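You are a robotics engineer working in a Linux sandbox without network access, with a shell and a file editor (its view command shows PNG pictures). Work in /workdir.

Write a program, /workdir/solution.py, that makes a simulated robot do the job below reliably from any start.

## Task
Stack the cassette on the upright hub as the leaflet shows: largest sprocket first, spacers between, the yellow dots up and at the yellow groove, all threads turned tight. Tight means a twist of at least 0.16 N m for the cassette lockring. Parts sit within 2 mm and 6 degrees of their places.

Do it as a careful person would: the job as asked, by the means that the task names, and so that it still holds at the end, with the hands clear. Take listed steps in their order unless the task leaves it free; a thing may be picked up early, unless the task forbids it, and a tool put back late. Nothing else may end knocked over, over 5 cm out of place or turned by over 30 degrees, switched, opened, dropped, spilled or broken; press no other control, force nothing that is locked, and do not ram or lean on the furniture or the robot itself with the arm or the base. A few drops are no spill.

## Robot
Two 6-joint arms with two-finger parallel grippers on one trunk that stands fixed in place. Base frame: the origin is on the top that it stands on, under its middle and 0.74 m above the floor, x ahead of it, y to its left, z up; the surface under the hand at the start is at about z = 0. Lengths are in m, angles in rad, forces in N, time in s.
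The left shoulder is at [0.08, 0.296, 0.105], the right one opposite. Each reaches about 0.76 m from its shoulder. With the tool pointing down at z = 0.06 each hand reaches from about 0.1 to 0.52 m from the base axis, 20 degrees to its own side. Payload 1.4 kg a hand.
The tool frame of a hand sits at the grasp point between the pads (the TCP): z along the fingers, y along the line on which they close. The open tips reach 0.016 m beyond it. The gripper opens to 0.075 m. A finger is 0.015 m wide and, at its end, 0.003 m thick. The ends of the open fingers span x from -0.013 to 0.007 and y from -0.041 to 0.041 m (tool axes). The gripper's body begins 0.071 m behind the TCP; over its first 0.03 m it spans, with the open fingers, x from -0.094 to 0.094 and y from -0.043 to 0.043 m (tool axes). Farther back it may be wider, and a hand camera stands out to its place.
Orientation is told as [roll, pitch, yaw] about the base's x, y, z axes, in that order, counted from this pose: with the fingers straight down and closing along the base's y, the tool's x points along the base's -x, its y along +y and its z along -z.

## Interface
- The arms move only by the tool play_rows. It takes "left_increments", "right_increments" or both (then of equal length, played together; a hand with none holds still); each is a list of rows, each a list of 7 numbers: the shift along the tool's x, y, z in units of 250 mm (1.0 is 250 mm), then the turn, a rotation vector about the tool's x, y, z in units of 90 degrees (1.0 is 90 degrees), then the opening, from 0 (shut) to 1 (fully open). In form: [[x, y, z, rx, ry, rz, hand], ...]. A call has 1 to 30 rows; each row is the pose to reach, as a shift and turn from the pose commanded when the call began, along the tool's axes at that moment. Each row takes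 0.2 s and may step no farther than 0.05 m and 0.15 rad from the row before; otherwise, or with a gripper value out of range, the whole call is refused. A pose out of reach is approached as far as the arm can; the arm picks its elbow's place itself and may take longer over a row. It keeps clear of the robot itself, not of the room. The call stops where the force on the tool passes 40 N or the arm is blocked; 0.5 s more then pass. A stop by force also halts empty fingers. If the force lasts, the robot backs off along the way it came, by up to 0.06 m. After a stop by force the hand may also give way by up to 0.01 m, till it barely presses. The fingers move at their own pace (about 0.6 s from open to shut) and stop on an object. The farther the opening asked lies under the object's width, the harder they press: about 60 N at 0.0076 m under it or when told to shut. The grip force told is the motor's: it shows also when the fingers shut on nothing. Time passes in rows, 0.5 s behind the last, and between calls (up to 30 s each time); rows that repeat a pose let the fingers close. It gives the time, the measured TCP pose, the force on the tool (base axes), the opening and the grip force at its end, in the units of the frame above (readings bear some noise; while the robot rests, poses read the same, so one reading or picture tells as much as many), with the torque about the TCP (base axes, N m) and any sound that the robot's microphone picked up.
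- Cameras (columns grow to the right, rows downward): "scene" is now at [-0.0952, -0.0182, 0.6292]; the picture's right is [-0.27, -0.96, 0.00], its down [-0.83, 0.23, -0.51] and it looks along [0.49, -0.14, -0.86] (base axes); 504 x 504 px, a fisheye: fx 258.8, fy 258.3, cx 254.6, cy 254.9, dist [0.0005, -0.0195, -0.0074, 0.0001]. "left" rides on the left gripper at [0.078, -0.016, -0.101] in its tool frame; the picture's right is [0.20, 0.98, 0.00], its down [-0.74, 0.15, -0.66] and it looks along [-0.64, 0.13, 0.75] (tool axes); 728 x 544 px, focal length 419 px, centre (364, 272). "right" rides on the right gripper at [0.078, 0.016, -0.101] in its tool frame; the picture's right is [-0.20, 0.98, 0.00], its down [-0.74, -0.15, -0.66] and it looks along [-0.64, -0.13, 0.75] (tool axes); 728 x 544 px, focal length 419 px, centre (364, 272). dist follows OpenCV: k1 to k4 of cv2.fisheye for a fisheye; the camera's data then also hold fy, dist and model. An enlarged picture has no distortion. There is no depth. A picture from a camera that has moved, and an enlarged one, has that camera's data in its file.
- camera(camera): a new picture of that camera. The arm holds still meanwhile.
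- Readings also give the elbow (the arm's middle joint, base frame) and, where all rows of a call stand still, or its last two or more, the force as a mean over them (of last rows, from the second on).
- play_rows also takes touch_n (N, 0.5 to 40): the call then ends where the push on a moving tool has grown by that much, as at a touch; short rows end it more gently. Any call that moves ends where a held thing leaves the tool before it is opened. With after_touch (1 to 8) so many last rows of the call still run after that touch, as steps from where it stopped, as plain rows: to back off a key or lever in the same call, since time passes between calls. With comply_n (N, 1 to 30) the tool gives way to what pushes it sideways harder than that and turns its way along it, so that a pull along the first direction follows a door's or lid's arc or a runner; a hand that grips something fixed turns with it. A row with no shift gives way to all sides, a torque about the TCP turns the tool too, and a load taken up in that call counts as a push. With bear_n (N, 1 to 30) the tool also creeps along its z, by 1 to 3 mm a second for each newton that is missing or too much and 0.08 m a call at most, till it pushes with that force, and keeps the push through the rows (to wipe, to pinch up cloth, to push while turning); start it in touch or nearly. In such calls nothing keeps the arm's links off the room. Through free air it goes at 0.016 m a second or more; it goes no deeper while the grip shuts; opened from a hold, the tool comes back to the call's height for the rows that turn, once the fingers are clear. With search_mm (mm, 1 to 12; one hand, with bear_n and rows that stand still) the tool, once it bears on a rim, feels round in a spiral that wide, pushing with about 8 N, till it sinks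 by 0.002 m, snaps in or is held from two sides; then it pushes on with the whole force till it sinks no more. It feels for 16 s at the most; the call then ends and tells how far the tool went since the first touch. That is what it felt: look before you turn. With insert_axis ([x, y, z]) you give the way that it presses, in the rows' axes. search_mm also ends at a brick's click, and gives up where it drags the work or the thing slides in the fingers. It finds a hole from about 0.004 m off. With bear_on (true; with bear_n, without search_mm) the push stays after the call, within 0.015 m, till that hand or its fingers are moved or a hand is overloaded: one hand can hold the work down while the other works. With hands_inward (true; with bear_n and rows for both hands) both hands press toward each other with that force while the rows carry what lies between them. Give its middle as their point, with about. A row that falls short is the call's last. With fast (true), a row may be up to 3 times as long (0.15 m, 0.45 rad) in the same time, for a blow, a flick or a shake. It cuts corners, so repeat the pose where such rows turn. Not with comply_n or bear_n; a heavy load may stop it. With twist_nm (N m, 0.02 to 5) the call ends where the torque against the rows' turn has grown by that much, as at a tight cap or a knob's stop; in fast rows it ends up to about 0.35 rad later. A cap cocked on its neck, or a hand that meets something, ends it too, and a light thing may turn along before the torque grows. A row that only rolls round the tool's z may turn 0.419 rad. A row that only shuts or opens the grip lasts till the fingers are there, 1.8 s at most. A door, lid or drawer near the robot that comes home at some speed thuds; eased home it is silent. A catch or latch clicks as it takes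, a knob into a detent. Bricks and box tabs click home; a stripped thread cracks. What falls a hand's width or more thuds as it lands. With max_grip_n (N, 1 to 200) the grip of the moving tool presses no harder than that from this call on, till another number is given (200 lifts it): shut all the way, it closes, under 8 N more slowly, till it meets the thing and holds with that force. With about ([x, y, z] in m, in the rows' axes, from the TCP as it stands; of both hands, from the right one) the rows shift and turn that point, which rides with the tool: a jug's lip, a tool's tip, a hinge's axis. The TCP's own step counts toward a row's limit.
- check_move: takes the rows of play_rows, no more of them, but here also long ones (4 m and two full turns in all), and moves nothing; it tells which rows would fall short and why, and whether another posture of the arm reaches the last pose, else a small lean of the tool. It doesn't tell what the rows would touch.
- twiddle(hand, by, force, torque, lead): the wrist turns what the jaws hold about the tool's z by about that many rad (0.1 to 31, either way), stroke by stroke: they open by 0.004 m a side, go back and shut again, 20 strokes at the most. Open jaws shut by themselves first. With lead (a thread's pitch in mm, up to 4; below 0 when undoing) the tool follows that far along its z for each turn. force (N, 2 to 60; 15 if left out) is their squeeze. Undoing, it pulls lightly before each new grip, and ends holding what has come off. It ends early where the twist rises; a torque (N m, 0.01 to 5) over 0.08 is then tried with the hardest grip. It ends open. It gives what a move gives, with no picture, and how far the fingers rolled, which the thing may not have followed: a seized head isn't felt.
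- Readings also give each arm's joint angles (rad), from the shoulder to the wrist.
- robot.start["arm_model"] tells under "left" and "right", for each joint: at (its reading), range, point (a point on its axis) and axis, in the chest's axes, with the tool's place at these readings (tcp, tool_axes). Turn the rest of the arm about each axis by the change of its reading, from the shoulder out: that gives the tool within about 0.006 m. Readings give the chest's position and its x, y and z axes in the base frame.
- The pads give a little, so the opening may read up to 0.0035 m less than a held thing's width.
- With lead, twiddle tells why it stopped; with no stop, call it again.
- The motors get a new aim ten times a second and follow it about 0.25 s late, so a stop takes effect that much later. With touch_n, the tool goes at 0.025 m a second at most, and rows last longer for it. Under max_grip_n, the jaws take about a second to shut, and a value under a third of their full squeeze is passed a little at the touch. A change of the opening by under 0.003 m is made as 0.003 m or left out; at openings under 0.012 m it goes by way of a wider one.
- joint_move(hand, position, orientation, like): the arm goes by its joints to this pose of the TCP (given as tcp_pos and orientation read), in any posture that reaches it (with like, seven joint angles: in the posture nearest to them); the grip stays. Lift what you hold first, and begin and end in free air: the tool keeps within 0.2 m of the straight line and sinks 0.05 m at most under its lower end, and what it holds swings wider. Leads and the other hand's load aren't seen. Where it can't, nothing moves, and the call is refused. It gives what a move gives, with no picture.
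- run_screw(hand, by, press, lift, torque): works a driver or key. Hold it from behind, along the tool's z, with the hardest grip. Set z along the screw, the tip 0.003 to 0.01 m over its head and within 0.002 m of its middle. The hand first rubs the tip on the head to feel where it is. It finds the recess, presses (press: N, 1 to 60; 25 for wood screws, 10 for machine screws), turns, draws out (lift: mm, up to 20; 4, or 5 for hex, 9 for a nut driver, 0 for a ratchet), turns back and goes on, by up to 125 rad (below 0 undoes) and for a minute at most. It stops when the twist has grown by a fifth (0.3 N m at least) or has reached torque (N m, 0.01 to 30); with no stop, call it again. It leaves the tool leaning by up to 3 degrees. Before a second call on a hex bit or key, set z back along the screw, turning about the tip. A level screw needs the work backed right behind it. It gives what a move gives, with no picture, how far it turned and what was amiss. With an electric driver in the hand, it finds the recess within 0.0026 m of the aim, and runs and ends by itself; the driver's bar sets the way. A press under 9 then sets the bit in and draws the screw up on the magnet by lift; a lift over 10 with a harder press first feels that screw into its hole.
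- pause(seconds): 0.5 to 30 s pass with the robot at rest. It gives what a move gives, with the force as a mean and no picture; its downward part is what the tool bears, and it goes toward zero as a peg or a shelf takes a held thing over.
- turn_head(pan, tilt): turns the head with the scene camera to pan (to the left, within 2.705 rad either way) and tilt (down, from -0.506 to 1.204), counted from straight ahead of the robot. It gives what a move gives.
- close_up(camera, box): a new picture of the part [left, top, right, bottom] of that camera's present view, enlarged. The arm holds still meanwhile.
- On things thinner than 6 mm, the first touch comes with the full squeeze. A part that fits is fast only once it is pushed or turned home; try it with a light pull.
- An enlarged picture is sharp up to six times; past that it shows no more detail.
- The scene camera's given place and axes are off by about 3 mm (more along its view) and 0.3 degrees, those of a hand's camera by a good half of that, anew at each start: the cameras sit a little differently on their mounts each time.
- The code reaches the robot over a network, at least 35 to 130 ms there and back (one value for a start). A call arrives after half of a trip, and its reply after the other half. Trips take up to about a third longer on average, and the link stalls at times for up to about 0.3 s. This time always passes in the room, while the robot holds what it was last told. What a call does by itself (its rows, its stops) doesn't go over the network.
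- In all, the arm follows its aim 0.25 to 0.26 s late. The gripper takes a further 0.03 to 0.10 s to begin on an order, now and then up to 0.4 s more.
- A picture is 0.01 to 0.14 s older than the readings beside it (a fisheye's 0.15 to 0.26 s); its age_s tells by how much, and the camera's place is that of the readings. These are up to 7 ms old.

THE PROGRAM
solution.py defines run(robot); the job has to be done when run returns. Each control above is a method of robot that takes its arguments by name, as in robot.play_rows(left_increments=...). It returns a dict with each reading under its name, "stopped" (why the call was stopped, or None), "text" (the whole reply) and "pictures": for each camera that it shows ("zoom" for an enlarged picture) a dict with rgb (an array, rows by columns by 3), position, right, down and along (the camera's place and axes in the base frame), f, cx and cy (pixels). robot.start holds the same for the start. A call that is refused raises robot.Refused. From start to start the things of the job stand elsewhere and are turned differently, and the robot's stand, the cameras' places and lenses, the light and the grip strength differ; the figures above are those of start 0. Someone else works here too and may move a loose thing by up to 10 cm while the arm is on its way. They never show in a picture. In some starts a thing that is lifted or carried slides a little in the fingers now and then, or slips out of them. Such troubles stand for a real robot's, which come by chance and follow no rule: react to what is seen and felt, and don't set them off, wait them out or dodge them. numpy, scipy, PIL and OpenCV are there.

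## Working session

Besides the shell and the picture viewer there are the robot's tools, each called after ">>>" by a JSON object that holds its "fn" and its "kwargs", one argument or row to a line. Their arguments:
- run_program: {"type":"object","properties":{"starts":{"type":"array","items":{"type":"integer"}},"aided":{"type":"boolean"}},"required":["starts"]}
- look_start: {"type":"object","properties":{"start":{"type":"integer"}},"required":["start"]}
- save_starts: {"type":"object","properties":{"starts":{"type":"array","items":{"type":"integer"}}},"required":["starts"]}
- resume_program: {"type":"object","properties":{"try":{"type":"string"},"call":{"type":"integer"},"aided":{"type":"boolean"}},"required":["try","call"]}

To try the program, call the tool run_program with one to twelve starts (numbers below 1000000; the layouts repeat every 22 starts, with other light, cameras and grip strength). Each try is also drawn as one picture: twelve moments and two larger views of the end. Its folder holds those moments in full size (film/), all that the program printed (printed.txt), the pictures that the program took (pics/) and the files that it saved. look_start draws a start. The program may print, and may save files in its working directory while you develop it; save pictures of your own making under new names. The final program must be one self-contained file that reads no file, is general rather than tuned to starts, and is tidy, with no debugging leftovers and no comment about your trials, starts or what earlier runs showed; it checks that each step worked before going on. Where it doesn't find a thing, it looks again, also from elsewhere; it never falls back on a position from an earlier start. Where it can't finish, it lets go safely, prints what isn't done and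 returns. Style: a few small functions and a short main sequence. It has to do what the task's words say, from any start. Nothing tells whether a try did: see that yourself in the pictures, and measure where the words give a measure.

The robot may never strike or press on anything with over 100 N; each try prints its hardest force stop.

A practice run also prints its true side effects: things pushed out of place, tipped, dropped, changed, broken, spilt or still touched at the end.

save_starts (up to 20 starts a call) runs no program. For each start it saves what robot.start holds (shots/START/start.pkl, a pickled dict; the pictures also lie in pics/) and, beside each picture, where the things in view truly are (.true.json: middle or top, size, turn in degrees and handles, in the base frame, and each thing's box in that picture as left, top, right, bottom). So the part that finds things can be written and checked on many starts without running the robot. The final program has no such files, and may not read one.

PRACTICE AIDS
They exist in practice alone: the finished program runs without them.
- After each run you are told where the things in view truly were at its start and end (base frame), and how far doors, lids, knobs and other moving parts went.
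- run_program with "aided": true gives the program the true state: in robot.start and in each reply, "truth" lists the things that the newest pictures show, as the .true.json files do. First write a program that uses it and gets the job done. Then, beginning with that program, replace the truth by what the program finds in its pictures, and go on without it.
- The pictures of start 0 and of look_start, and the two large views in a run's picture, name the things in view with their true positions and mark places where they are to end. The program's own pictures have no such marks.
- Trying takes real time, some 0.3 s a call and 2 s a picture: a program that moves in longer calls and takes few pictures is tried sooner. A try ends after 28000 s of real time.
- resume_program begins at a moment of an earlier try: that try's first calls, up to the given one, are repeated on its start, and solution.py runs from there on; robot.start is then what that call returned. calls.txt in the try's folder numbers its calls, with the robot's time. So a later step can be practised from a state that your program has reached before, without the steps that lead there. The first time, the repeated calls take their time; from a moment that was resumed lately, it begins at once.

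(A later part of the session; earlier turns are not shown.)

>>> {"fn": "run_program", "kwargs": {
  "starts": [223,224,226,228,230,232,234,235,238,240]
}}

```text
start 223: the program crashed; ended at 21 s after 11 calls; force stops 0; side effects: none; picture: runs/043_start223/film.png
truly, at the start (base frame, m): thirty six tooth sprocket middle [0.368, 0.136, 0.086], turned 73.0 degrees; sprocket spacer middle [0.386, -0.167, 0.027], turned -92.0 degrees; thirty two tooth sprocket middle [0.331, 0.147, 0.078], turned 73.0 degrees; sprocket spacer middle [0.384, -0.239, 0.027], turned -92.0 degrees; twenty eight tooth sprocket middle [0.295, 0.159, 0.07], turned 73.0 degrees; sprocket spacer middle [0.381, -0.311, 0.027], turned -92.0 degrees; twenty four tooth sprocket middle [0.258, 0.17, 0.062], turned 73.0 degrees; sprocket spacer middle [0.379, -0.383, 0.027], turned -92.0 degrees; twenty one tooth sprocket middle [0.221, 0.181, 0.056], turned 73.0 degrees; sprocket spacer middle [0.377, -0.455, 0.027], turned -92.0 degrees; eighteen tooth sprocket middle [0.185, 0.192, 0.05], turned 73.0 degrees; sixteen tooth sprocket middle [0.148, 0.203, 0.046], turned 73.0 degrees; fourteen tooth sprocket middle [0.234, -0.174, 0.025], turned -92.0 degrees; sprocket spacer middle [0.31, -0.345, 0.027], turned -92.0 degrees; twelve tooth sprocket middle [0.231, -0.264, 0.025], turned -92.0 degrees; sprocket spacer middle [0.308, -0.417, 0.027], turned -92.0 degrees
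truly, at the end (base frame, m): thirty six tooth sprocket middle [0.368, 0.136, 0.086], turned 73.0 degrees; sprocket spacer middle [0.386, -0.167, 0.027], turned -92.0 degrees; thirty two tooth sprocket middle [0.331, 0.147, 0.078], turned 73.0 degrees; twenty eight tooth sprocket middle [0.295, 0.159, 0.07], turned 73.0 degrees; twenty four tooth sprocket middle [0.258, 0.17, 0.062], turned 73.0 degrees; twenty one tooth sprocket middle [0.221, 0.181, 0.056], turned 73.0 degrees; eighteen tooth sprocket middle [0.185, 0.192, 0.05], turned 73.0 degrees; sixteen tooth sprocket middle [0.148, 0.203, 0.046], turned 73.0 degrees; fourteen tooth sprocket middle [0.234, -0.174, 0.025], turned -92.0 degrees; twelve tooth sprocket middle [0.231, -0.264, 0.025], turned -92.0 degrees; eleven tooth sprocket middle [0.228, -0.349, 0.026], turned -92.0 degrees; cassette lockring middle [0.225, -0.434, 0.025], turned -92.0 degrees
Traceback (most recent call last):
  File "solution.py", line 13, in run
    main.run(Rec(robot))
    ~~~~~~~~^^^^^^^^^^^^
  File "/workdir/main.py", line 1494, in run
    prepare(bench)
    ~~~~~~~^^^^^^^
  File "/workdir/main.py", line 1472, in prepare
    calibrate(bench, arm)
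    ~~~~~~~~~^^^^^^^^^^^^
  File "/workdir/dev.py", line 66, in g
    t=time.time();r=f(*a,**k)
                    ^
UnboundLocalError: cannot access local variable 'f' where it is not associated with a value

start 224: the program crashed; ended at 18 s after 10 calls; force stops 0; side effects: none; picture: runs/043_start224/film.png
truly, at the start (base frame, m): thirty six tooth sprocket middle [0.39, -0.043, 0.086], turned 59.0 degrees; sprocket spacer middle [0.343, -0.355, 0.027], turned -92.0 degrees; thirty two tooth sprocket middle [0.357, -0.023, 0.078], turned 59.0 degrees; sprocket spacer middle [0.34, -0.427, 0.027], turned -92.0 degrees; twenty eight tooth sprocket middle [0.324, -0.003, 0.07], turned 59.0 degrees; sprocket spacer middle [0.337, -0.499, 0.027], turned -92.0 degrees; twenty four tooth sprocket middle [0.291, 0.016, 0.062], turned 59.0 degrees; sprocket spacer middle [0.334, -0.571, 0.027], turned -92.0 degrees; twenty one tooth sprocket middle [0.258, 0.036, 0.056], turned 59.0 degrees; sprocket spacer middle [0.332, -0.643, 0.027], turned -92.0 degrees; eighteen tooth sprocket middle [0.225, 0.056, 0.05], turned 59.0 degrees; sprocket spacer middle [0.272, -0.388, 0.027], turned -92.0 degrees; sixteen tooth sprocket middle [0.193, 0.075, 0.046], turned 59.0 degrees; sprocket spacer middle [0.269, -0.46, 0.027], turned -92.0 degrees; fourteen tooth sprocket middle [0.191, -0.361, 0.025], turned -92.0 degrees; sprocket spacer middle [0.266, -0.532, 0.027], turned -92.0 degrees
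truly, at the end (base frame, m): thirty six tooth sprocket middle [0.39, -0.043, 0.086], turned 59.0 degrees; sprocket spacer middle [0.343, -0.355, 0.027], turned -92.0 degrees; thirty two tooth sprocket middle [0.357, -0.023, 0.078], turned 59.0 degrees; twenty eight tooth sprocket middle [0.324, -0.003, 0.07], turned 59.0 degrees; twenty four tooth sprocket middle [0.291, 0.016, 0.062], turned 59.0 degrees; twenty one tooth sprocket middle [0.258, 0.036, 0.056], turned 59.0 degrees; eighteen tooth sprocket middle [0.225, 0.056, 0.05], turned 59.0 degrees; sixteen tooth sprocket middle [0.193, 0.075, 0.046], turned 59.0 degrees; fourteen tooth sprocket middle [0.191, -0.361, 0.025], turned -92.0 degrees; twelve tooth sprocket middle [0.187, -0.451, 0.025], turned -92.0 degrees; eleven tooth sprocket middle [0.184, -0.536, 0.026], turned -92.0 degrees; cassette lockring middle [0.18, -0.621, 0.025], turned -92.0 degrees
Traceback (most recent call last):
  File "solution.py", line 13, in run
    main.run(Rec(robot))
    ~~~~~~~~^^^^^^^^^^^^
  File "/workdir/main.py", line 1494, in run
    prepare(bench)
    ~~~~~~~^^^^^^^
  File "/workdir/main.py", line 1472, in prepare
    calibrate(bench, arm)
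    ~~~~~~~~~^^^^^^^^^^^^
  File "/workdir/dev.py", line 66, in g
    t=time.time();r=f(*a,**k)
                    ^
UnboundLocalError: cannot access local variable 'f' where it is not associated with a value

start 226: the program crashed; ended at 21 s after 11 calls; force stops 0; side effects: none; picture: runs/043_start226/film.png
truly, at the start (base frame, m): thirty six tooth sprocket middle [0.327, 0.131, 0.086], turned 94.0 degrees; sprocket spacer middle [0.39, -0.234, 0.027], turned -81.0 degrees; thirty two tooth sprocket middle [0.289, 0.128, 0.078], turned 94.0 degrees; sprocket spacer middle [0.401, -0.305, 0.027], turned -81.0 degrees; twenty eight tooth sprocket middle [0.251, 0.125, 0.07], turned 94.0 degrees; sprocket spacer middle [0.413, -0.376, 0.027], turned -81.0 degrees; twenty four tooth sprocket middle [0.212, 0.122, 0.062], turned 94.0 degrees; sprocket spacer middle [0.424, -0.447, 0.027], turned -81.0 degrees; twenty one tooth sprocket middle [0.174, 0.12, 0.056], turned 94.0 degrees; sprocket spacer middle [0.435, -0.518, 0.027], turned -81.0 degrees; eighteen tooth sprocket middle [0.136, 0.117, 0.05], turned 94.0 degrees; sprocket spacer middle [0.326, -0.28, 0.027], turned -81.0 degrees; sixteen tooth sprocket middle [0.098, 0.114, 0.046], turned 94.0 degrees; sprocket spacer middle [0.338, -0.351, 0.027], turned -81.0 degrees; fourteen tooth sprocket middle [0.242, -0.27, 0.025], turned -81.0 degrees; sprocket spacer middle [0.349, -0.423, 0.027], turned -81.0 degrees
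truly, at the end (base frame, m): thirty six tooth sprocket middle [0.327, 0.131, 0.086], turned 94.0 degrees; sprocket spacer middle [0.39, -0.234, 0.027], turned -81.0 degrees; thirty two tooth sprocket middle [0.289, 0.128, 0.078], turned 94.0 degrees; twenty eight tooth sprocket middle [0.251, 0.125, 0.07], turned 94.0 degrees; twenty four tooth sprocket middle [0.212, 0.122, 0.062], turned 94.0 degrees; twenty one tooth sprocket middle [0.174, 0.12, 0.056], turned 94.0 degrees; eighteen tooth sprocket middle [0.136, 0.117, 0.05], turned 94.0 degrees; sixteen tooth sprocket middle [0.098, 0.114, 0.046], turned 94.0 degrees; fourteen tooth sprocket middle [0.242, -0.27, 0.025], turned -81.0 degrees; twelve tooth sprocket middle [0.256, -0.359, 0.025], turned -81.0 degrees; eleven tooth sprocket middle [0.269, -0.442, 0.026], turned -81.0 degrees; cassette lockring middle [0.283, -0.526, 0.025], turned -81.0 degrees
Traceback (most recent call last):
  File "solution.py", line 13, in run
    main.run(Rec(robot))
    ~~~~~~~~^^^^^^^^^^^^
  File "/workdir/main.py", line 1494, in run
    prepare(bench)
    ~~~~~~~^^^^^^^
  File "/workdir/main.py", line 1472, in prepare
    calibrate(bench, arm)
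    ~~~~~~~~~^^^^^^^^^^^^
  File "/workdir/dev.py", line 66, in g
    t=time.time();r=f(*a,**k)
                    ^
UnboundLocalError: cannot access local variable 'f' where it is not associated with a value

start 228: the program crashed; ended at 22 s after 11 calls; force stops 0; side effects: none; picture: runs/043_start228/film.png
truly, at the start (base frame, m): thirty six tooth sprocket middle [0.409, 0.187, 0.086], turned 119.0 degrees; sprocket spacer middle [0.397, -0.246, 0.027], turned -103.0 degrees; thirty two tooth sprocket middle [0.375, 0.168, 0.078], turned 119.0 degrees; sprocket spacer middle [0.381, -0.317, 0.027], turned -103.0 degrees; twenty eight tooth sprocket middle [0.342, 0.149, 0.07], turned 119.0 degrees; sprocket spacer middle [0.365, -0.387, 0.027], turned -103.0 degrees; twenty four tooth sprocket middle [0.309, 0.131, 0.062], turned 119.0 degrees; sprocket spacer middle [0.349, -0.457, 0.027], turned -103.0 degrees; twenty one tooth sprocket middle [0.275, 0.112, 0.056], turned 119.0 degrees; eighteen tooth sprocket middle [0.241, 0.093, 0.05], turned 119.0 degrees; sixteen tooth sprocket middle [0.208, 0.074, 0.046], turned 119.0 degrees; fourteen tooth sprocket middle [0.246, -0.224, 0.025], turned -103.0 degrees; twelve tooth sprocket middle [0.226, -0.312, 0.025], turned -103.0 degrees; cassette lockring middle [0.189, -0.478, 0.025], turned -103.0 degrees; amber reflector middle [0.35, 0.323, 0.039], turned -90.0 degrees; red pedal body middle [0.425, 0.375, 0.06], turned -90.0 degrees
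truly, at the end (base frame, m): thirty six tooth sprocket middle [0.409, 0.187, 0.086], turned 119.0 degrees; thirty two tooth sprocket middle [0.375, 0.168, 0.078], turned 119.0 degrees; twenty eight tooth sprocket middle [0.342, 0.149, 0.07], turned 119.0 degrees; twenty four tooth sprocket middle [0.309, 0.131, 0.062], turned 119.0 degrees; twenty one tooth sprocket middle [0.275, 0.112, 0.056], turned 119.0 degrees; eighteen tooth sprocket middle [0.241, 0.093, 0.05], turned 119.0 degrees; sixteen tooth sprocket middle [0.208, 0.074, 0.046], turned 119.0 degrees; fourteen tooth sprocket middle [0.246, -0.224, 0.025], turned -103.0 degrees; twelve tooth sprocket middle [0.226, -0.312, 0.025], turned -103.0 degrees; eleven tooth sprocket middle [0.208, -0.395, 0.026], turned -103.0 degrees; cassette lockring middle [0.189, -0.478, 0.025], turned -103.0 degrees
Traceback (most recent call last):
  File "solution.py", line 13, in run
    main.run(Rec(robot))
    ~~~~~~~~^^^^^^^^^^^^
  File "/workdir/main.py", line 1494, in run
    prepare(bench)
    ~~~~~~~^^^^^^^
  File "/workdir/main.py", line 1472, in prepare
    calibrate(bench, arm)
    ~~~~~~~~~^^^^^^^^^^^^
  File "/workdir/dev.py", line 66, in g
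    t=time.time();r=f(*a,**k)
                    ^
UnboundLocalError: cannot access local variable 'f' where it is not associated with a value

start 230: the program crashed; ended at 19 s after 10 calls; force stops 0; side effects: none; picture: runs/043_start230/film.png
truly, at the start (base frame, m): thirty six tooth sprocket middle [0.313, 0.044, 0.086], turned 102.0 degrees; sprocket spacer middle [0.329, -0.344, 0.027], turned -91.0 degrees; thirty two tooth sprocket middle [0.275, 0.036, 0.078], turned 102.0 degrees; sprocket spacer middle [0.328, -0.416, 0.027], turned -91.0 degrees; twenty eight tooth sprocket middle [0.238, 0.029, 0.07], turned 102.0 degrees; sprocket spacer middle [0.327, -0.488, 0.027], turned -91.0 degrees; twenty four tooth sprocket middle [0.201, 0.021, 0.062], turned 102.0 degrees; sprocket spacer middle [0.326, -0.56, 0.027], turned -91.0 degrees; twenty one tooth sprocket middle [0.162, 0.013, 0.056], turned 102.0 degrees; sprocket spacer middle [0.325, -0.632, 0.027], turned -91.0 degrees; eighteen tooth sprocket middle [0.125, 0.005, 0.05], turned 102.0 degrees; sprocket spacer middle [0.259, -0.38, 0.027], turned -91.0 degrees; sixteen tooth sprocket middle [0.088, -0.003, 0.046], turned 102.0 degrees; sprocket spacer middle [0.258, -0.452, 0.027], turned -91.0 degrees; fourteen tooth sprocket middle [0.177, -0.354, 0.025], turned -91.0 degrees; sprocket spacer middle [0.257, -0.524, 0.027], turned -91.0 degrees
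truly, at the end (base frame, m): thirty six tooth sprocket middle [0.313, 0.044, 0.086], turned 102.0 degrees; sprocket spacer middle [0.329, -0.344, 0.027], turned -91.0 degrees; thirty two tooth sprocket middle [0.275, 0.036, 0.078], turned 102.0 degrees; twenty eight tooth sprocket middle [0.238, 0.029, 0.07], turned 102.0 degrees; twenty four tooth sprocket middle [0.201, 0.021, 0.062], turned 102.0 degrees; twenty one tooth sprocket middle [0.162, 0.013, 0.056], turned 102.0 degrees; eighteen tooth sprocket middle [0.125, 0.005, 0.05], turned 102.0 degrees; sixteen tooth sprocket middle [0.088, -0.003, 0.046], turned 102.0 degrees; fourteen tooth sprocket middle [0.177, -0.354, 0.025], turned -91.0 degrees; twelve tooth sprocket middle [0.176, -0.444, 0.025], turned -91.0 degrees; eleven tooth sprocket middle [0.175, -0.529, 0.026], turned -91.0 degrees; cassette lockring middle [0.174, -0.614, 0.025], turned -91.0 degrees
Traceback (most recent call last):
  File "solution.py", line 13, in run
    main.run(Rec(robot))
    ~~~~~~~~^^^^^^^^^^^^
  File "/workdir/main.py", line 1494, in run
    prepare(bench)
    ~~~~~~~^^^^^^^
  File "/workdir/main.py", line 1472, in prepare
    calibrate(bench, arm)
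    ~~~~~~~~~^^^^^^^^^^^^
  File "/workdir/dev.py", line 66, in g
    t=time.time();r=f(*a,**k)
                    ^
UnboundLocalError: cannot access local variable 'f' where it is not associated with a value

start 232: the program crashed; ended at 21 s after 11 calls; force stops 0; side effects: none; picture: runs/043_start232/film.png
truly, at the start (base frame, m): thirty six tooth sprocket middle [0.316, 0.075, 0.086], turned 64.0 degrees; sprocket spacer middle [0.416, -0.262, 0.027], turned -109.0 degrees; thirty two tooth sprocket middle [0.282, 0.092, 0.078], turned 64.0 degrees; sprocket spacer middle [0.392, -0.33, 0.027], turned -109.0 degrees; twenty eight tooth sprocket middle [0.247, 0.109, 0.07], turned 64.0 degrees; sprocket spacer middle [0.368, -0.398, 0.027], turned -109.0 degrees; twenty four tooth sprocket middle [0.213, 0.125, 0.062], turned 64.0 degrees; sprocket spacer middle [0.344, -0.466, 0.027], turned -109.0 degrees; twenty one tooth sprocket middle [0.178, 0.142, 0.056], turned 64.0 degrees; eighteen tooth sprocket middle [0.144, 0.159, 0.05], turned 64.0 degrees; sprocket spacer middle [0.338, -0.273, 0.027], turned -109.0 degrees; sixteen tooth sprocket middle [0.11, 0.176, 0.046], turned 64.0 degrees; sprocket spacer middle [0.314, -0.341, 0.027], turned -109.0 degrees; fourteen tooth sprocket middle [0.269, -0.223, 0.025], turned -109.0 degrees; sprocket spacer middle [0.29, -0.409, 0.027], turned -109.0 degrees; twelve tooth sprocket middle [0.239, -0.308, 0.025], turned -109.0 degrees
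truly, at the end (base frame, m): thirty six tooth sprocket middle [0.316, 0.075, 0.086], turned 64.0 degrees; thirty two tooth sprocket middle [0.282, 0.092, 0.078], turned 64.0 degrees; twenty eight tooth sprocket middle [0.247, 0.109, 0.07], turned 64.0 degrees; twenty four tooth sprocket middle [0.213, 0.125, 0.062], turned 64.0 degrees; twenty one tooth sprocket middle [0.178, 0.142, 0.056], turned 64.0 degrees; eighteen tooth sprocket middle [0.144, 0.159, 0.05], turned 64.0 degrees; sixteen tooth sprocket middle [0.11, 0.176, 0.046], turned 64.0 degrees; fourteen tooth sprocket middle [0.269, -0.223, 0.025], turned -109.0 degrees; twelve tooth sprocket middle [0.239, -0.308, 0.025], turned -109.0 degrees; eleven tooth sprocket middle [0.211, -0.388, 0.026], turned -109.0 degrees; cassette lockring middle [0.183, -0.468, 0.025], turned -109.0 degrees
Traceback (most recent call last):
  File "solution.py", line 13, in run
    main.run(Rec(robot))
    ~~~~~~~~^^^^^^^^^^^^
  File "/workdir/main.py", line 1494, in run
    prepare(bench)
    ~~~~~~~^^^^^^^
  File "/workdir/main.py", line 1472, in prepare
    calibrate(bench, arm)
    ~~~~~~~~~^^^^^^^^^^^^
  File "/workdir/dev.py", line 66, in g
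    t=time.time();r=f(*a,**k)
                    ^
UnboundLocalError: cannot access local variable 'f' where it is not associated with a value

start 234: the program crashed; ended at 21 s after 11 calls; force stops 0; side effects: none; picture: runs/043_start234/film.png
truly, at the start (base frame, m): thirty six tooth sprocket middle [0.377, 0.1, 0.086], turned 88.0 degrees; sprocket spacer middle [0.429, -0.277, 0.027], turned -106.0 degrees; thirty two tooth sprocket middle [0.339, 0.102, 0.078], turned 88.0 degrees; sprocket spacer middle [0.41, -0.347, 0.027], turned -106.0 degrees; twenty eight tooth sprocket middle [0.301, 0.103, 0.07], turned 88.0 degrees; sprocket spacer middle [0.39, -0.416, 0.027], turned -106.0 degrees; twenty four tooth sprocket middle [0.262, 0.104, 0.062], turned 88.0 degrees; sprocket spacer middle [0.37, -0.485, 0.027], turned -106.0 degrees; twenty one tooth sprocket middle [0.223, 0.105, 0.056], turned 88.0 degrees; eighteen tooth sprocket middle [0.185, 0.106, 0.05], turned 88.0 degrees; sprocket spacer middle [0.352, -0.293, 0.027], turned -106.0 degrees; sixteen tooth sprocket middle [0.147, 0.108, 0.046], turned 88.0 degrees; sprocket spacer middle [0.332, -0.362, 0.027], turned -106.0 degrees; fourteen tooth sprocket middle [0.28, -0.248, 0.025], turned -106.0 degrees; sprocket spacer middle [0.313, -0.432, 0.027], turned -106.0 degrees; twelve tooth sprocket middle [0.255, -0.334, 0.025], turned -106.0 degrees
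truly, at the end (base frame, m): thirty six tooth sprocket middle [0.377, 0.1, 0.086], turned 88.0 degrees; thirty two tooth sprocket middle [0.339, 0.102, 0.078], turned 88.0 degrees; twenty eight tooth sprocket middle [0.301, 0.103, 0.07], turned 88.0 degrees; twenty four tooth sprocket middle [0.262, 0.104, 0.062], turned 88.0 degrees; twenty one tooth sprocket middle [0.223, 0.105, 0.056], turned 88.0 degrees; eighteen tooth sprocket middle [0.185, 0.106, 0.05], turned 88.0 degrees; sixteen tooth sprocket middle [0.147, 0.108, 0.046], turned 88.0 degrees; fourteen tooth sprocket middle [0.28, -0.248, 0.025], turned -106.0 degrees; twelve tooth sprocket middle [0.255, -0.334, 0.025], turned -106.0 degrees; eleven tooth sprocket middle [0.232, -0.416, 0.026], turned -106.0 degrees; cassette lockring middle [0.209, -0.498, 0.025], turned -106.0 degrees
Traceback (most recent call last):
  File "solution.py", line 13, in run
    main.run(Rec(robot))
    ~~~~~~~~^^^^^^^^^^^^
  File "/workdir/main.py", line 1494, in run
    prepare(bench)
    ~~~~~~~^^^^^^^
  File "/workdir/main.py", line 1472, in prepare
    calibrate(bench, arm)
    ~~~~~~~~~^^^^^^^^^^^^
  File "/workdir/dev.py", line 66, in g
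    t=time.time();r=f(*a,**k)
                    ^
UnboundLocalError: cannot access local variable 'f' where it is not associated with a value

start 235: the program crashed; ended at 22 s after 11 calls; force stops 0; side effects: none; picture: runs/043_start235/film.png
truly, at the start (base frame, m): thirty six tooth sprocket middle [0.35, 0.157, 0.086], turned 108.0 degrees; sprocket spacer middle [0.379, -0.174, 0.027], turned -92.0 degrees; thirty two tooth sprocket middle [0.314, 0.145, 0.078], turned 108.0 degrees; sprocket spacer middle [0.376, -0.246, 0.027], turned -92.0 degrees; twenty eight tooth sprocket middle [0.277, 0.133, 0.07], turned 109.0 degrees; sprocket spacer middle [0.373, -0.318, 0.027], turned -92.0 degrees; twenty four tooth sprocket middle [0.241, 0.121, 0.062], turned 108.0 degrees; sprocket spacer middle [0.371, -0.39, 0.027], turned -92.0 degrees; twenty one tooth sprocket middle [0.204, 0.109, 0.056], turned 108.0 degrees; sprocket spacer middle [0.368, -0.462, 0.027], turned -92.0 degrees; eighteen tooth sprocket middle [0.168, 0.097, 0.05], turned 108.0 degrees; sprocket spacer middle [0.308, -0.207, 0.027], turned -92.0 degrees; sixteen tooth sprocket middle [0.132, 0.085, 0.046], turned 108.0 degrees; sprocket spacer middle [0.305, -0.279, 0.027], turned -92.0 degrees; fourteen tooth sprocket middle [0.227, -0.18, 0.025], turned -92.0 degrees; sprocket spacer middle [0.302, -0.351, 0.027], turned -92.0 degrees
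truly, at the end (base frame, m): thirty six tooth sprocket middle [0.35, 0.157, 0.086], turned 108.0 degrees; sprocket spacer middle [0.379, -0.174, 0.027], turned -92.0 degrees; thirty two tooth sprocket middle [0.314, 0.145, 0.078], turned 108.0 degrees; twenty eight tooth sprocket middle [0.277, 0.133, 0.07], turned 109.0 degrees; twenty four tooth sprocket middle [0.241, 0.121, 0.062], turned 108.0 degrees; twenty one tooth sprocket middle [0.204, 0.109, 0.056], turned 108.0 degrees; eighteen tooth sprocket middle [0.168, 0.097, 0.05], turned 108.0 degrees; sixteen tooth sprocket middle [0.132, 0.085, 0.046], turned 108.0 degrees; fourteen tooth sprocket middle [0.227, -0.18, 0.025], turned -92.0 degrees; twelve tooth sprocket middle [0.223, -0.27, 0.025], turned -92.0 degrees; eleven tooth sprocket middle [0.22, -0.355, 0.026], turned -92.0 degrees; cassette lockring middle [0.217, -0.44, 0.025], turned -92.0 degrees
Traceback (most recent call last):
  File "solution.py", line 13, in run
    main.run(Rec(robot))
    ~~~~~~~~^^^^^^^^^^^^
  File "/workdir/main.py", line 1494, in run
    prepare(bench)
    ~~~~~~~^^^^^^^
  File "/workdir/main.py", line 1472, in prepare
    calibrate(bench, arm)
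    ~~~~~~~~~^^^^^^^^^^^^
  File "/workdir/dev.py", line 66, in g
    t=time.time();r=f(*a,**k)
                    ^
UnboundLocalError: cannot access local variable 'f' where it is not associated with a value

start 238: the program crashed; ended at 19 s after 10 calls; force stops 0; side effects: none; picture: runs/043_start238/film.png
truly, at the start (base frame, m): thirty six tooth sprocket middle [0.452, -0.024, 0.086], turned 93.0 degrees; sprocket spacer middle [0.319, -0.333, 0.027], turned -85.0 degrees; thirty two tooth sprocket middle [0.414, -0.026, 0.078], turned 93.0 degrees; sprocket spacer middle [0.325, -0.405, 0.027], turned -85.0 degrees; twenty eight tooth sprocket middle [0.376, -0.028, 0.07], turned 93.0 degrees; sprocket spacer middle [0.331, -0.476, 0.027], turned -85.0 degrees; twenty four tooth sprocket middle [0.338, -0.03, 0.062], turned 93.0 degrees; sprocket spacer middle [0.337, -0.548, 0.027], turned -85.0 degrees; twenty one tooth sprocket middle [0.299, -0.032, 0.056], turned 93.0 degrees; sprocket spacer middle [0.344, -0.62, 0.027], turned -85.0 degrees; eighteen tooth sprocket middle [0.261, -0.034, 0.05], turned 93.0 degrees; sprocket spacer middle [0.252, -0.375, 0.027], turned -85.0 degrees; sixteen tooth sprocket middle [0.223, -0.036, 0.046], turned 93.0 degrees; sprocket spacer middle [0.258, -0.447, 0.027], turned -85.0 degrees; fourteen tooth sprocket middle [0.169, -0.358, 0.025], turned -85.0 degrees; sprocket spacer middle [0.265, -0.518, 0.027], turned -85.0 degrees
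truly, at the end (base frame, m): thirty six tooth sprocket middle [0.452, -0.024, 0.086], turned 93.0 degrees; sprocket spacer middle [0.319, -0.333, 0.027], turned -85.0 degrees; thirty two tooth sprocket middle [0.414, -0.026, 0.078], turned 93.0 degrees; twenty eight tooth sprocket middle [0.376, -0.028, 0.07], turned 93.0 degrees; twenty four tooth sprocket middle [0.338, -0.03, 0.062], turned 93.0 degrees; twenty one tooth sprocket middle [0.299, -0.032, 0.056], turned 93.0 degrees; eighteen tooth sprocket middle [0.261, -0.034, 0.05], turned 93.0 degrees; sixteen tooth sprocket middle [0.223, -0.036, 0.046], turned 93.0 degrees; fourteen tooth sprocket middle [0.169, -0.358, 0.025], turned -85.0 degrees; twelve tooth sprocket middle [0.176, -0.448, 0.025], turned -85.0 degrees; eleven tooth sprocket middle [0.183, -0.532, 0.026], turned -85.0 degrees; cassette lockring middle [0.191, -0.617, 0.025], turned -85.0 degrees
Traceback (most recent call last):
  File "solution.py", line 13, in run
    main.run(Rec(robot))
    ~~~~~~~~^^^^^^^^^^^^
  File "/workdir/main.py", line 1494, in run
    prepare(bench)
    ~~~~~~~^^^^^^^
  File "/workdir/main.py", line 1472, in prepare
    calibrate(bench, arm)
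    ~~~~~~~~~^^^^^^^^^^^^
  File "/workdir/dev.py", line 66, in g
    t=time.time();r=f(*a,**k)
                    ^
UnboundLocalError: cannot access local variable 'f' where it is not associated with a value

start 240: the program crashed; ended at 22 s after 11 calls; force stops 0; side effects: none; picture: runs/043_start240/film.png
truly, at the start (base frame, m): thirty six tooth sprocket middle [0.394, 0.154, 0.086], turned 90.0 degrees; thirty two tooth sprocket middle [0.356, 0.155, 0.078], turned 90.0 degrees; twenty eight tooth sprocket middle [0.318, 0.155, 0.07], turned 90.0 degrees; sprocket spacer middle [0.345, -0.272, 0.027], turned -84.0 degrees; twenty four tooth sprocket middle [0.28, 0.155, 0.062], turned 90.0 degrees; sprocket spacer middle [0.353, -0.343, 0.027], turned -84.0 degrees; twenty one tooth sprocket middle [0.241, 0.155, 0.056], turned 90.0 degrees; sprocket spacer middle [0.361, -0.415, 0.027], turned -84.0 degrees; eighteen tooth sprocket middle [0.203, 0.156, 0.05], turned 90.0 degrees; sixteen tooth sprocket middle [0.165, 0.156, 0.046], turned 90.0 degrees; fourteen tooth sprocket middle [0.179, -0.157, 0.025], turned -84.0 degrees; twelve tooth sprocket middle [0.189, -0.247, 0.025], turned -84.0 degrees; eleven tooth sprocket middle [0.199, -0.331, 0.026], turned -84.0 degrees; amber reflector middle [0.35, 0.423, 0.039], turned -90.0 degrees; spacer board middle [0.266, -0.28, 0.015], turned -84.0 degrees; red pedal body middle [0.425, 0.475, 0.06], turned -90.0 degrees
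truly, at the end (base frame, m): thirty six tooth sprocket middle [0.394, 0.154, 0.086], turned 90.0 degrees; thirty two tooth sprocket middle [0.356, 0.155, 0.078], turned 90.0 degrees; twenty eight tooth sprocket middle [0.318, 0.155, 0.07], turned 90.0 degrees; twenty four tooth sprocket middle [0.28, 0.155, 0.062], turned 90.0 degrees; twenty one tooth sprocket middle [0.241, 0.155, 0.056], turned 90.0 degrees; eighteen tooth sprocket middle [0.203, 0.156, 0.05], turned 90.0 degrees; sixteen tooth sprocket middle [0.165, 0.156, 0.046], turned 90.0 degrees; fourteen tooth sprocket middle [0.179, -0.157, 0.025], turned -84.0 degrees; twelve tooth sprocket middle [0.189, -0.247, 0.025], turned -84.0 degrees; eleven tooth sprocket middle [0.199, -0.331, 0.026], turned -84.0 degrees; cassette lockring middle [0.208, -0.416, 0.025], turned -84.0 degrees
Traceback (most recent call last):
  File "solution.py", line 13, in run
    main.run(Rec(robot))
    ~~~~~~~~^^^^^^^^^^^^
  File "/workdir/main.py", line 1494, in run
    prepare(bench)
    ~~~~~~~^^^^^^^
  File "/workdir/main.py", line 1472, in prepare
    calibrate(bench, arm)
    ~~~~~~~~~^^^^^^^^^^^^
  File "/workdir/dev.py", line 66, in g
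    t=time.time();r=f(*a,**k)
                    ^
UnboundLocalError: cannot access local variable 'f' where it is not associated with a value
```

```bash
cd /workdir && cat dev.py && cat solution.py && wc -l src/*.py
```

```text
"""dev harness: logging, overlays, checkpoints"""
import sys; sys.path.insert(0,'/workdir')
import main,pickle,time,os,glob,inspect
from main import *
np.set_printoptions(precision=2,suppress=True,linewidth=220)
class S: n=0;t=0;pic=0;truth={};keep=True;t0=time.time()
def note(*a): print(f'[{S.n} {S.t:.0f}s {time.time()-S.t0:.0f}r]',*a,file=open('log.txt','a'))
def mm(T): 
    v=untwist(T);return f'{(v[:3]*1000).round(1)} {np.degrees(v[3:]).round(1)}'
class Rec:
    def __init__(s,robot): s.r=robot;s.start=robot.start;s.Refused=robot.Refused;s.see(robot.start)
    def see(s,r):
        for t in r.get('truth',[]) or []: S.truth[t.get('name')]=t
    def __getattr__(s,name):
        if name.startswith('__'): raise AttributeError(name)
        f=getattr(s.r,name)
        def g(**k):
            r=f(**k);S.n+=1;S.t=r.get('time',S.t);s.see(r)
            if name=='play_rows' and 'out of reach' in r['text']: note('  !!',[l for l in r['text'].split('\n') if 'out of reach' in l])
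            snd=[l for l in r['text'].split('\n') if 'sound' in l or 'heard' in l]
            if r.get('stopped') or snd: note('  !!',name,r.get('stopped'),snd)
            return r
        return g
    def __reduce__(s): return (int,())
_fit=View.fit
def overlay(view,model,Ts):
    im=cv2.cvtColor(view.picture['rgb'],cv2.COLOR_RGB2BGR).copy()
    for T,c in zip(Ts,((255,128,0),(0,0,255))):
        for name,e in model:
            for u,v in view.outline(e,T)[1].clip(-999,3000): cv2.circle(im,(int(round(u*8)),int(round(v*8))),6,c,-1,cv2.LINE_AA,3)
    return im
def report(self,model,guess,f):
    g=guess.reshape(-1,4,4);g=g[len(g)//2]
    S.last=(self,f);who=inspect.stack()[2].function;S.pic+=1
    note(f'f{S.pic:03d}',who,'share',round(f.share,2),'off',mm(inv(g)@f.place),'at',(f.place[:3,3]*1000).round(1))
    cv2.imwrite(f'f{S.pic:03d}_{who}.jpg',overlay(self,model,[g,f.place]),[1,90])
    if S.keep: pickle.dump((dict(self.picture,rgb=cv2.imencode('.png',self.picture['rgb'])[1]),self.place,guess,f.place),open(f'f{S.pic:03d}.pkl','wb'))
def fit(self,model,guess,*a,**k):
    f=_fit(self,model,guess,*a,**k)
    if not S.inside: report(self,model,guess,f)
    return f
def find(self,mark,model,guess,*a,**k):
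    S.inside=True;f=_find(self,mark,model,guess,*a,**k);S.inside=False
    report(self,model,guess,f)
    return f
_find=View.find;S.inside=False
View.fit=fit;View.find=find
def state(a,msg=''):
    note(msg,a.hand,'P',(a.tool[:3,3]*1000).round(1),'lag',((a.tool[:3,3]-a.aim[:3,3])*1000).round(1),np.degrees(untwist(a.tool@inv(a.aim))[3:]).round(1),'F',a.reply[a.hand+'_wrist_force'],'w',round(a.width*1000,1),a.reply[a.hand+'_gripper_force'])
import copyreg,types
def checkpoint(name,bench,**extra):
    ms=[(p.model,p.mark) for p in bench.parts]
    for p in bench.parts: p.model=p.mark=None
    pickle.dump((S.n,S.pic,bench,extra),open(f'ck_{name}.pkl','wb'));note('CHECKPOINT',name,'call',S.n)
    for p,m in zip(bench.parts,ms): p.model,p.mark=m
def restore(robot,run,name):
    path=sorted(glob.glob(f'/workdir/runs/{run}*/ck_{name}.pkl'))[0]
    S.n,S.pic,bench,extra=pickle.load(open(path,'rb'));bench.robot=robot
    for a in bench.arms: a.robot=robot;a.__dict__.setdefault('barred',[]);a.__dict__.setdefault('part',None);a.__dict__.setdefault('hold',np.eye(4))
    for p,q in zip(bench.parts,cassette()): p.__dict__.update(dict(q.__dict__,rolled=p.rolled))
    return bench,extra
def spy(name):
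    if not hasattr(main,name): return
    f=getattr(main,name)
    def g(*a,**k):
        t=time.time();r=f(*a,**k)
        if name=='plan_pinch':
            arm,grip,angle=r;back=-grip[:3,2];tip=(grip@pose(0.016*Z))[:3,3]
            note('plan',a[1].teeth,arm.hand,'from',round(np.degrees(np.arctan2(back[1],back[0]))),'tip',round(np.degrees(np.arctan2(tip[1],tip[0]))),'side',round(grip[2,1]),'turn',round(np.degrees(angle)),'rolled',round(np.degrees(a[1].rolled),1),round(time.time()-t,1))
        elif name=='plan_edge_grip':
            arm,grip,T=r;note('plan',a[1].name,arm.hand,'lean',round(np.degrees(np.arccos(-grip[2,2]))),'head',round(np.degrees(np.arctan2(grip[1,2],grip[0,2]))),'turn',round(np.degrees(heading(T))),round(time.time()-t,1))
        elif name=='slip_on': note('slip_on ->',round(r*1000,1),'depth',round(a[2]*1000,1))
        elif name=='stroke': note('stroke',r,'part',mm(inv(a[0].hub)@a[1].held),'M',a[1].reply[a[1].hand+'_ft_torque'],'w',round(a[1].width*1000,1))
        elif name=='feel_rim': note('rim',round(r*1000,1))
        elif name=='wiggle':
            arm,grip=a[0],a[0].hold;hub=inspect.stack()[1].frame.f_locals.get('hub')
            if hub is not None: note('  wiggle',a[4],'part',mm(inv(hub)@arm.tool@inv(grip)),'aim',mm(inv(hub)@arm.aim@inv(grip)),'F',arm.reply[arm.hand+'_wrist_force'],'w',round(arm.width*1000,1))
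        elif name=='is_seated':
            v,f=S.last;sight=f.place[:3,3]-v.place[:3,3];lie=inv(a[0].hub)@moved(f.place,sight*((a[0].hub-f.place)[:2,3]@sight[:2])/(sight[:2]@sight[:2]))
            note('STACKED' if r else '  ?? UNSEATED',a[1].name,mm(lifted(lie,-a[1].seat)))
        elif name=='calibrate': note('error',a[1].hand,np.degrees(a[1].error[:6]),a[1].error[6:]*1000)
        elif name=='seen_pinch': note('grip change',mm(a[0].hold@inv(r)))
        else:
            for x in list(a)+(list(r) if isinstance(r,tuple) else []):
                if isinstance(x,Arm): state(x,name)
        return r
    setattr(main,name,g);globals()[name]=g
for n in ('plan_pinch','pinch_racked','roll_in_slot','lift_from_slot','plan_edge_grip','slip_on','wiggle','is_seated','calibrate','seen_pinch','fetch_pegged','feel_rim','stroke','start_thread','let_go'): spy(n)

_init=Trouble.__init__
def tinit(self,*a):
    _init(self,*a);note('  ?? trouble',a,[f.function for f in inspect.stack()[1:7] if f.function not in('g','<lambda>','retry')])
Trouble.__init__=tinit
_play=Arm.play
def play(self,poses,*a,**k):
    r=_play(self,poses,*a,**k)
    if S.verbose: state(self,'   '+inspect.stack()[2].function+'/'+inspect.stack()[3].function)
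    return r
Arm.play=play;S.verbose=False
import sys; sys.path.insert(0,'/workdir')
from dev import *
import resource,traceback
_stack=main.stack
def stack(bench,part):
    checkpoint(str(bench.parts.index(part)),bench);return _stack(bench,part)
main.stack=stack
_give=main.give_up
def give(bench,e):
    note('TROUBLE',e,[x.name for x in traceback.extract_tb(e.__traceback__) if x.name not in('g','<lambda>','retry')][2:]);checkpoint('end',bench);_give(bench,e)
main.give_up=give
def run(robot):
    main.run(Rec(robot))
    note('mem',resource.getrusage(0).ru_maxrss//1024,'cpu',time.process_time())
  165 src/a_geo.py
  257 src/b_arm.py
  144 src/c_see.py
  205 src/d_models.py
   70 src/e_survey.py
   76 src/f_bench.py
  150 src/g_plan.py
  136 src/h_rack.py
  296 src/i_hub.py
 1499 total
```

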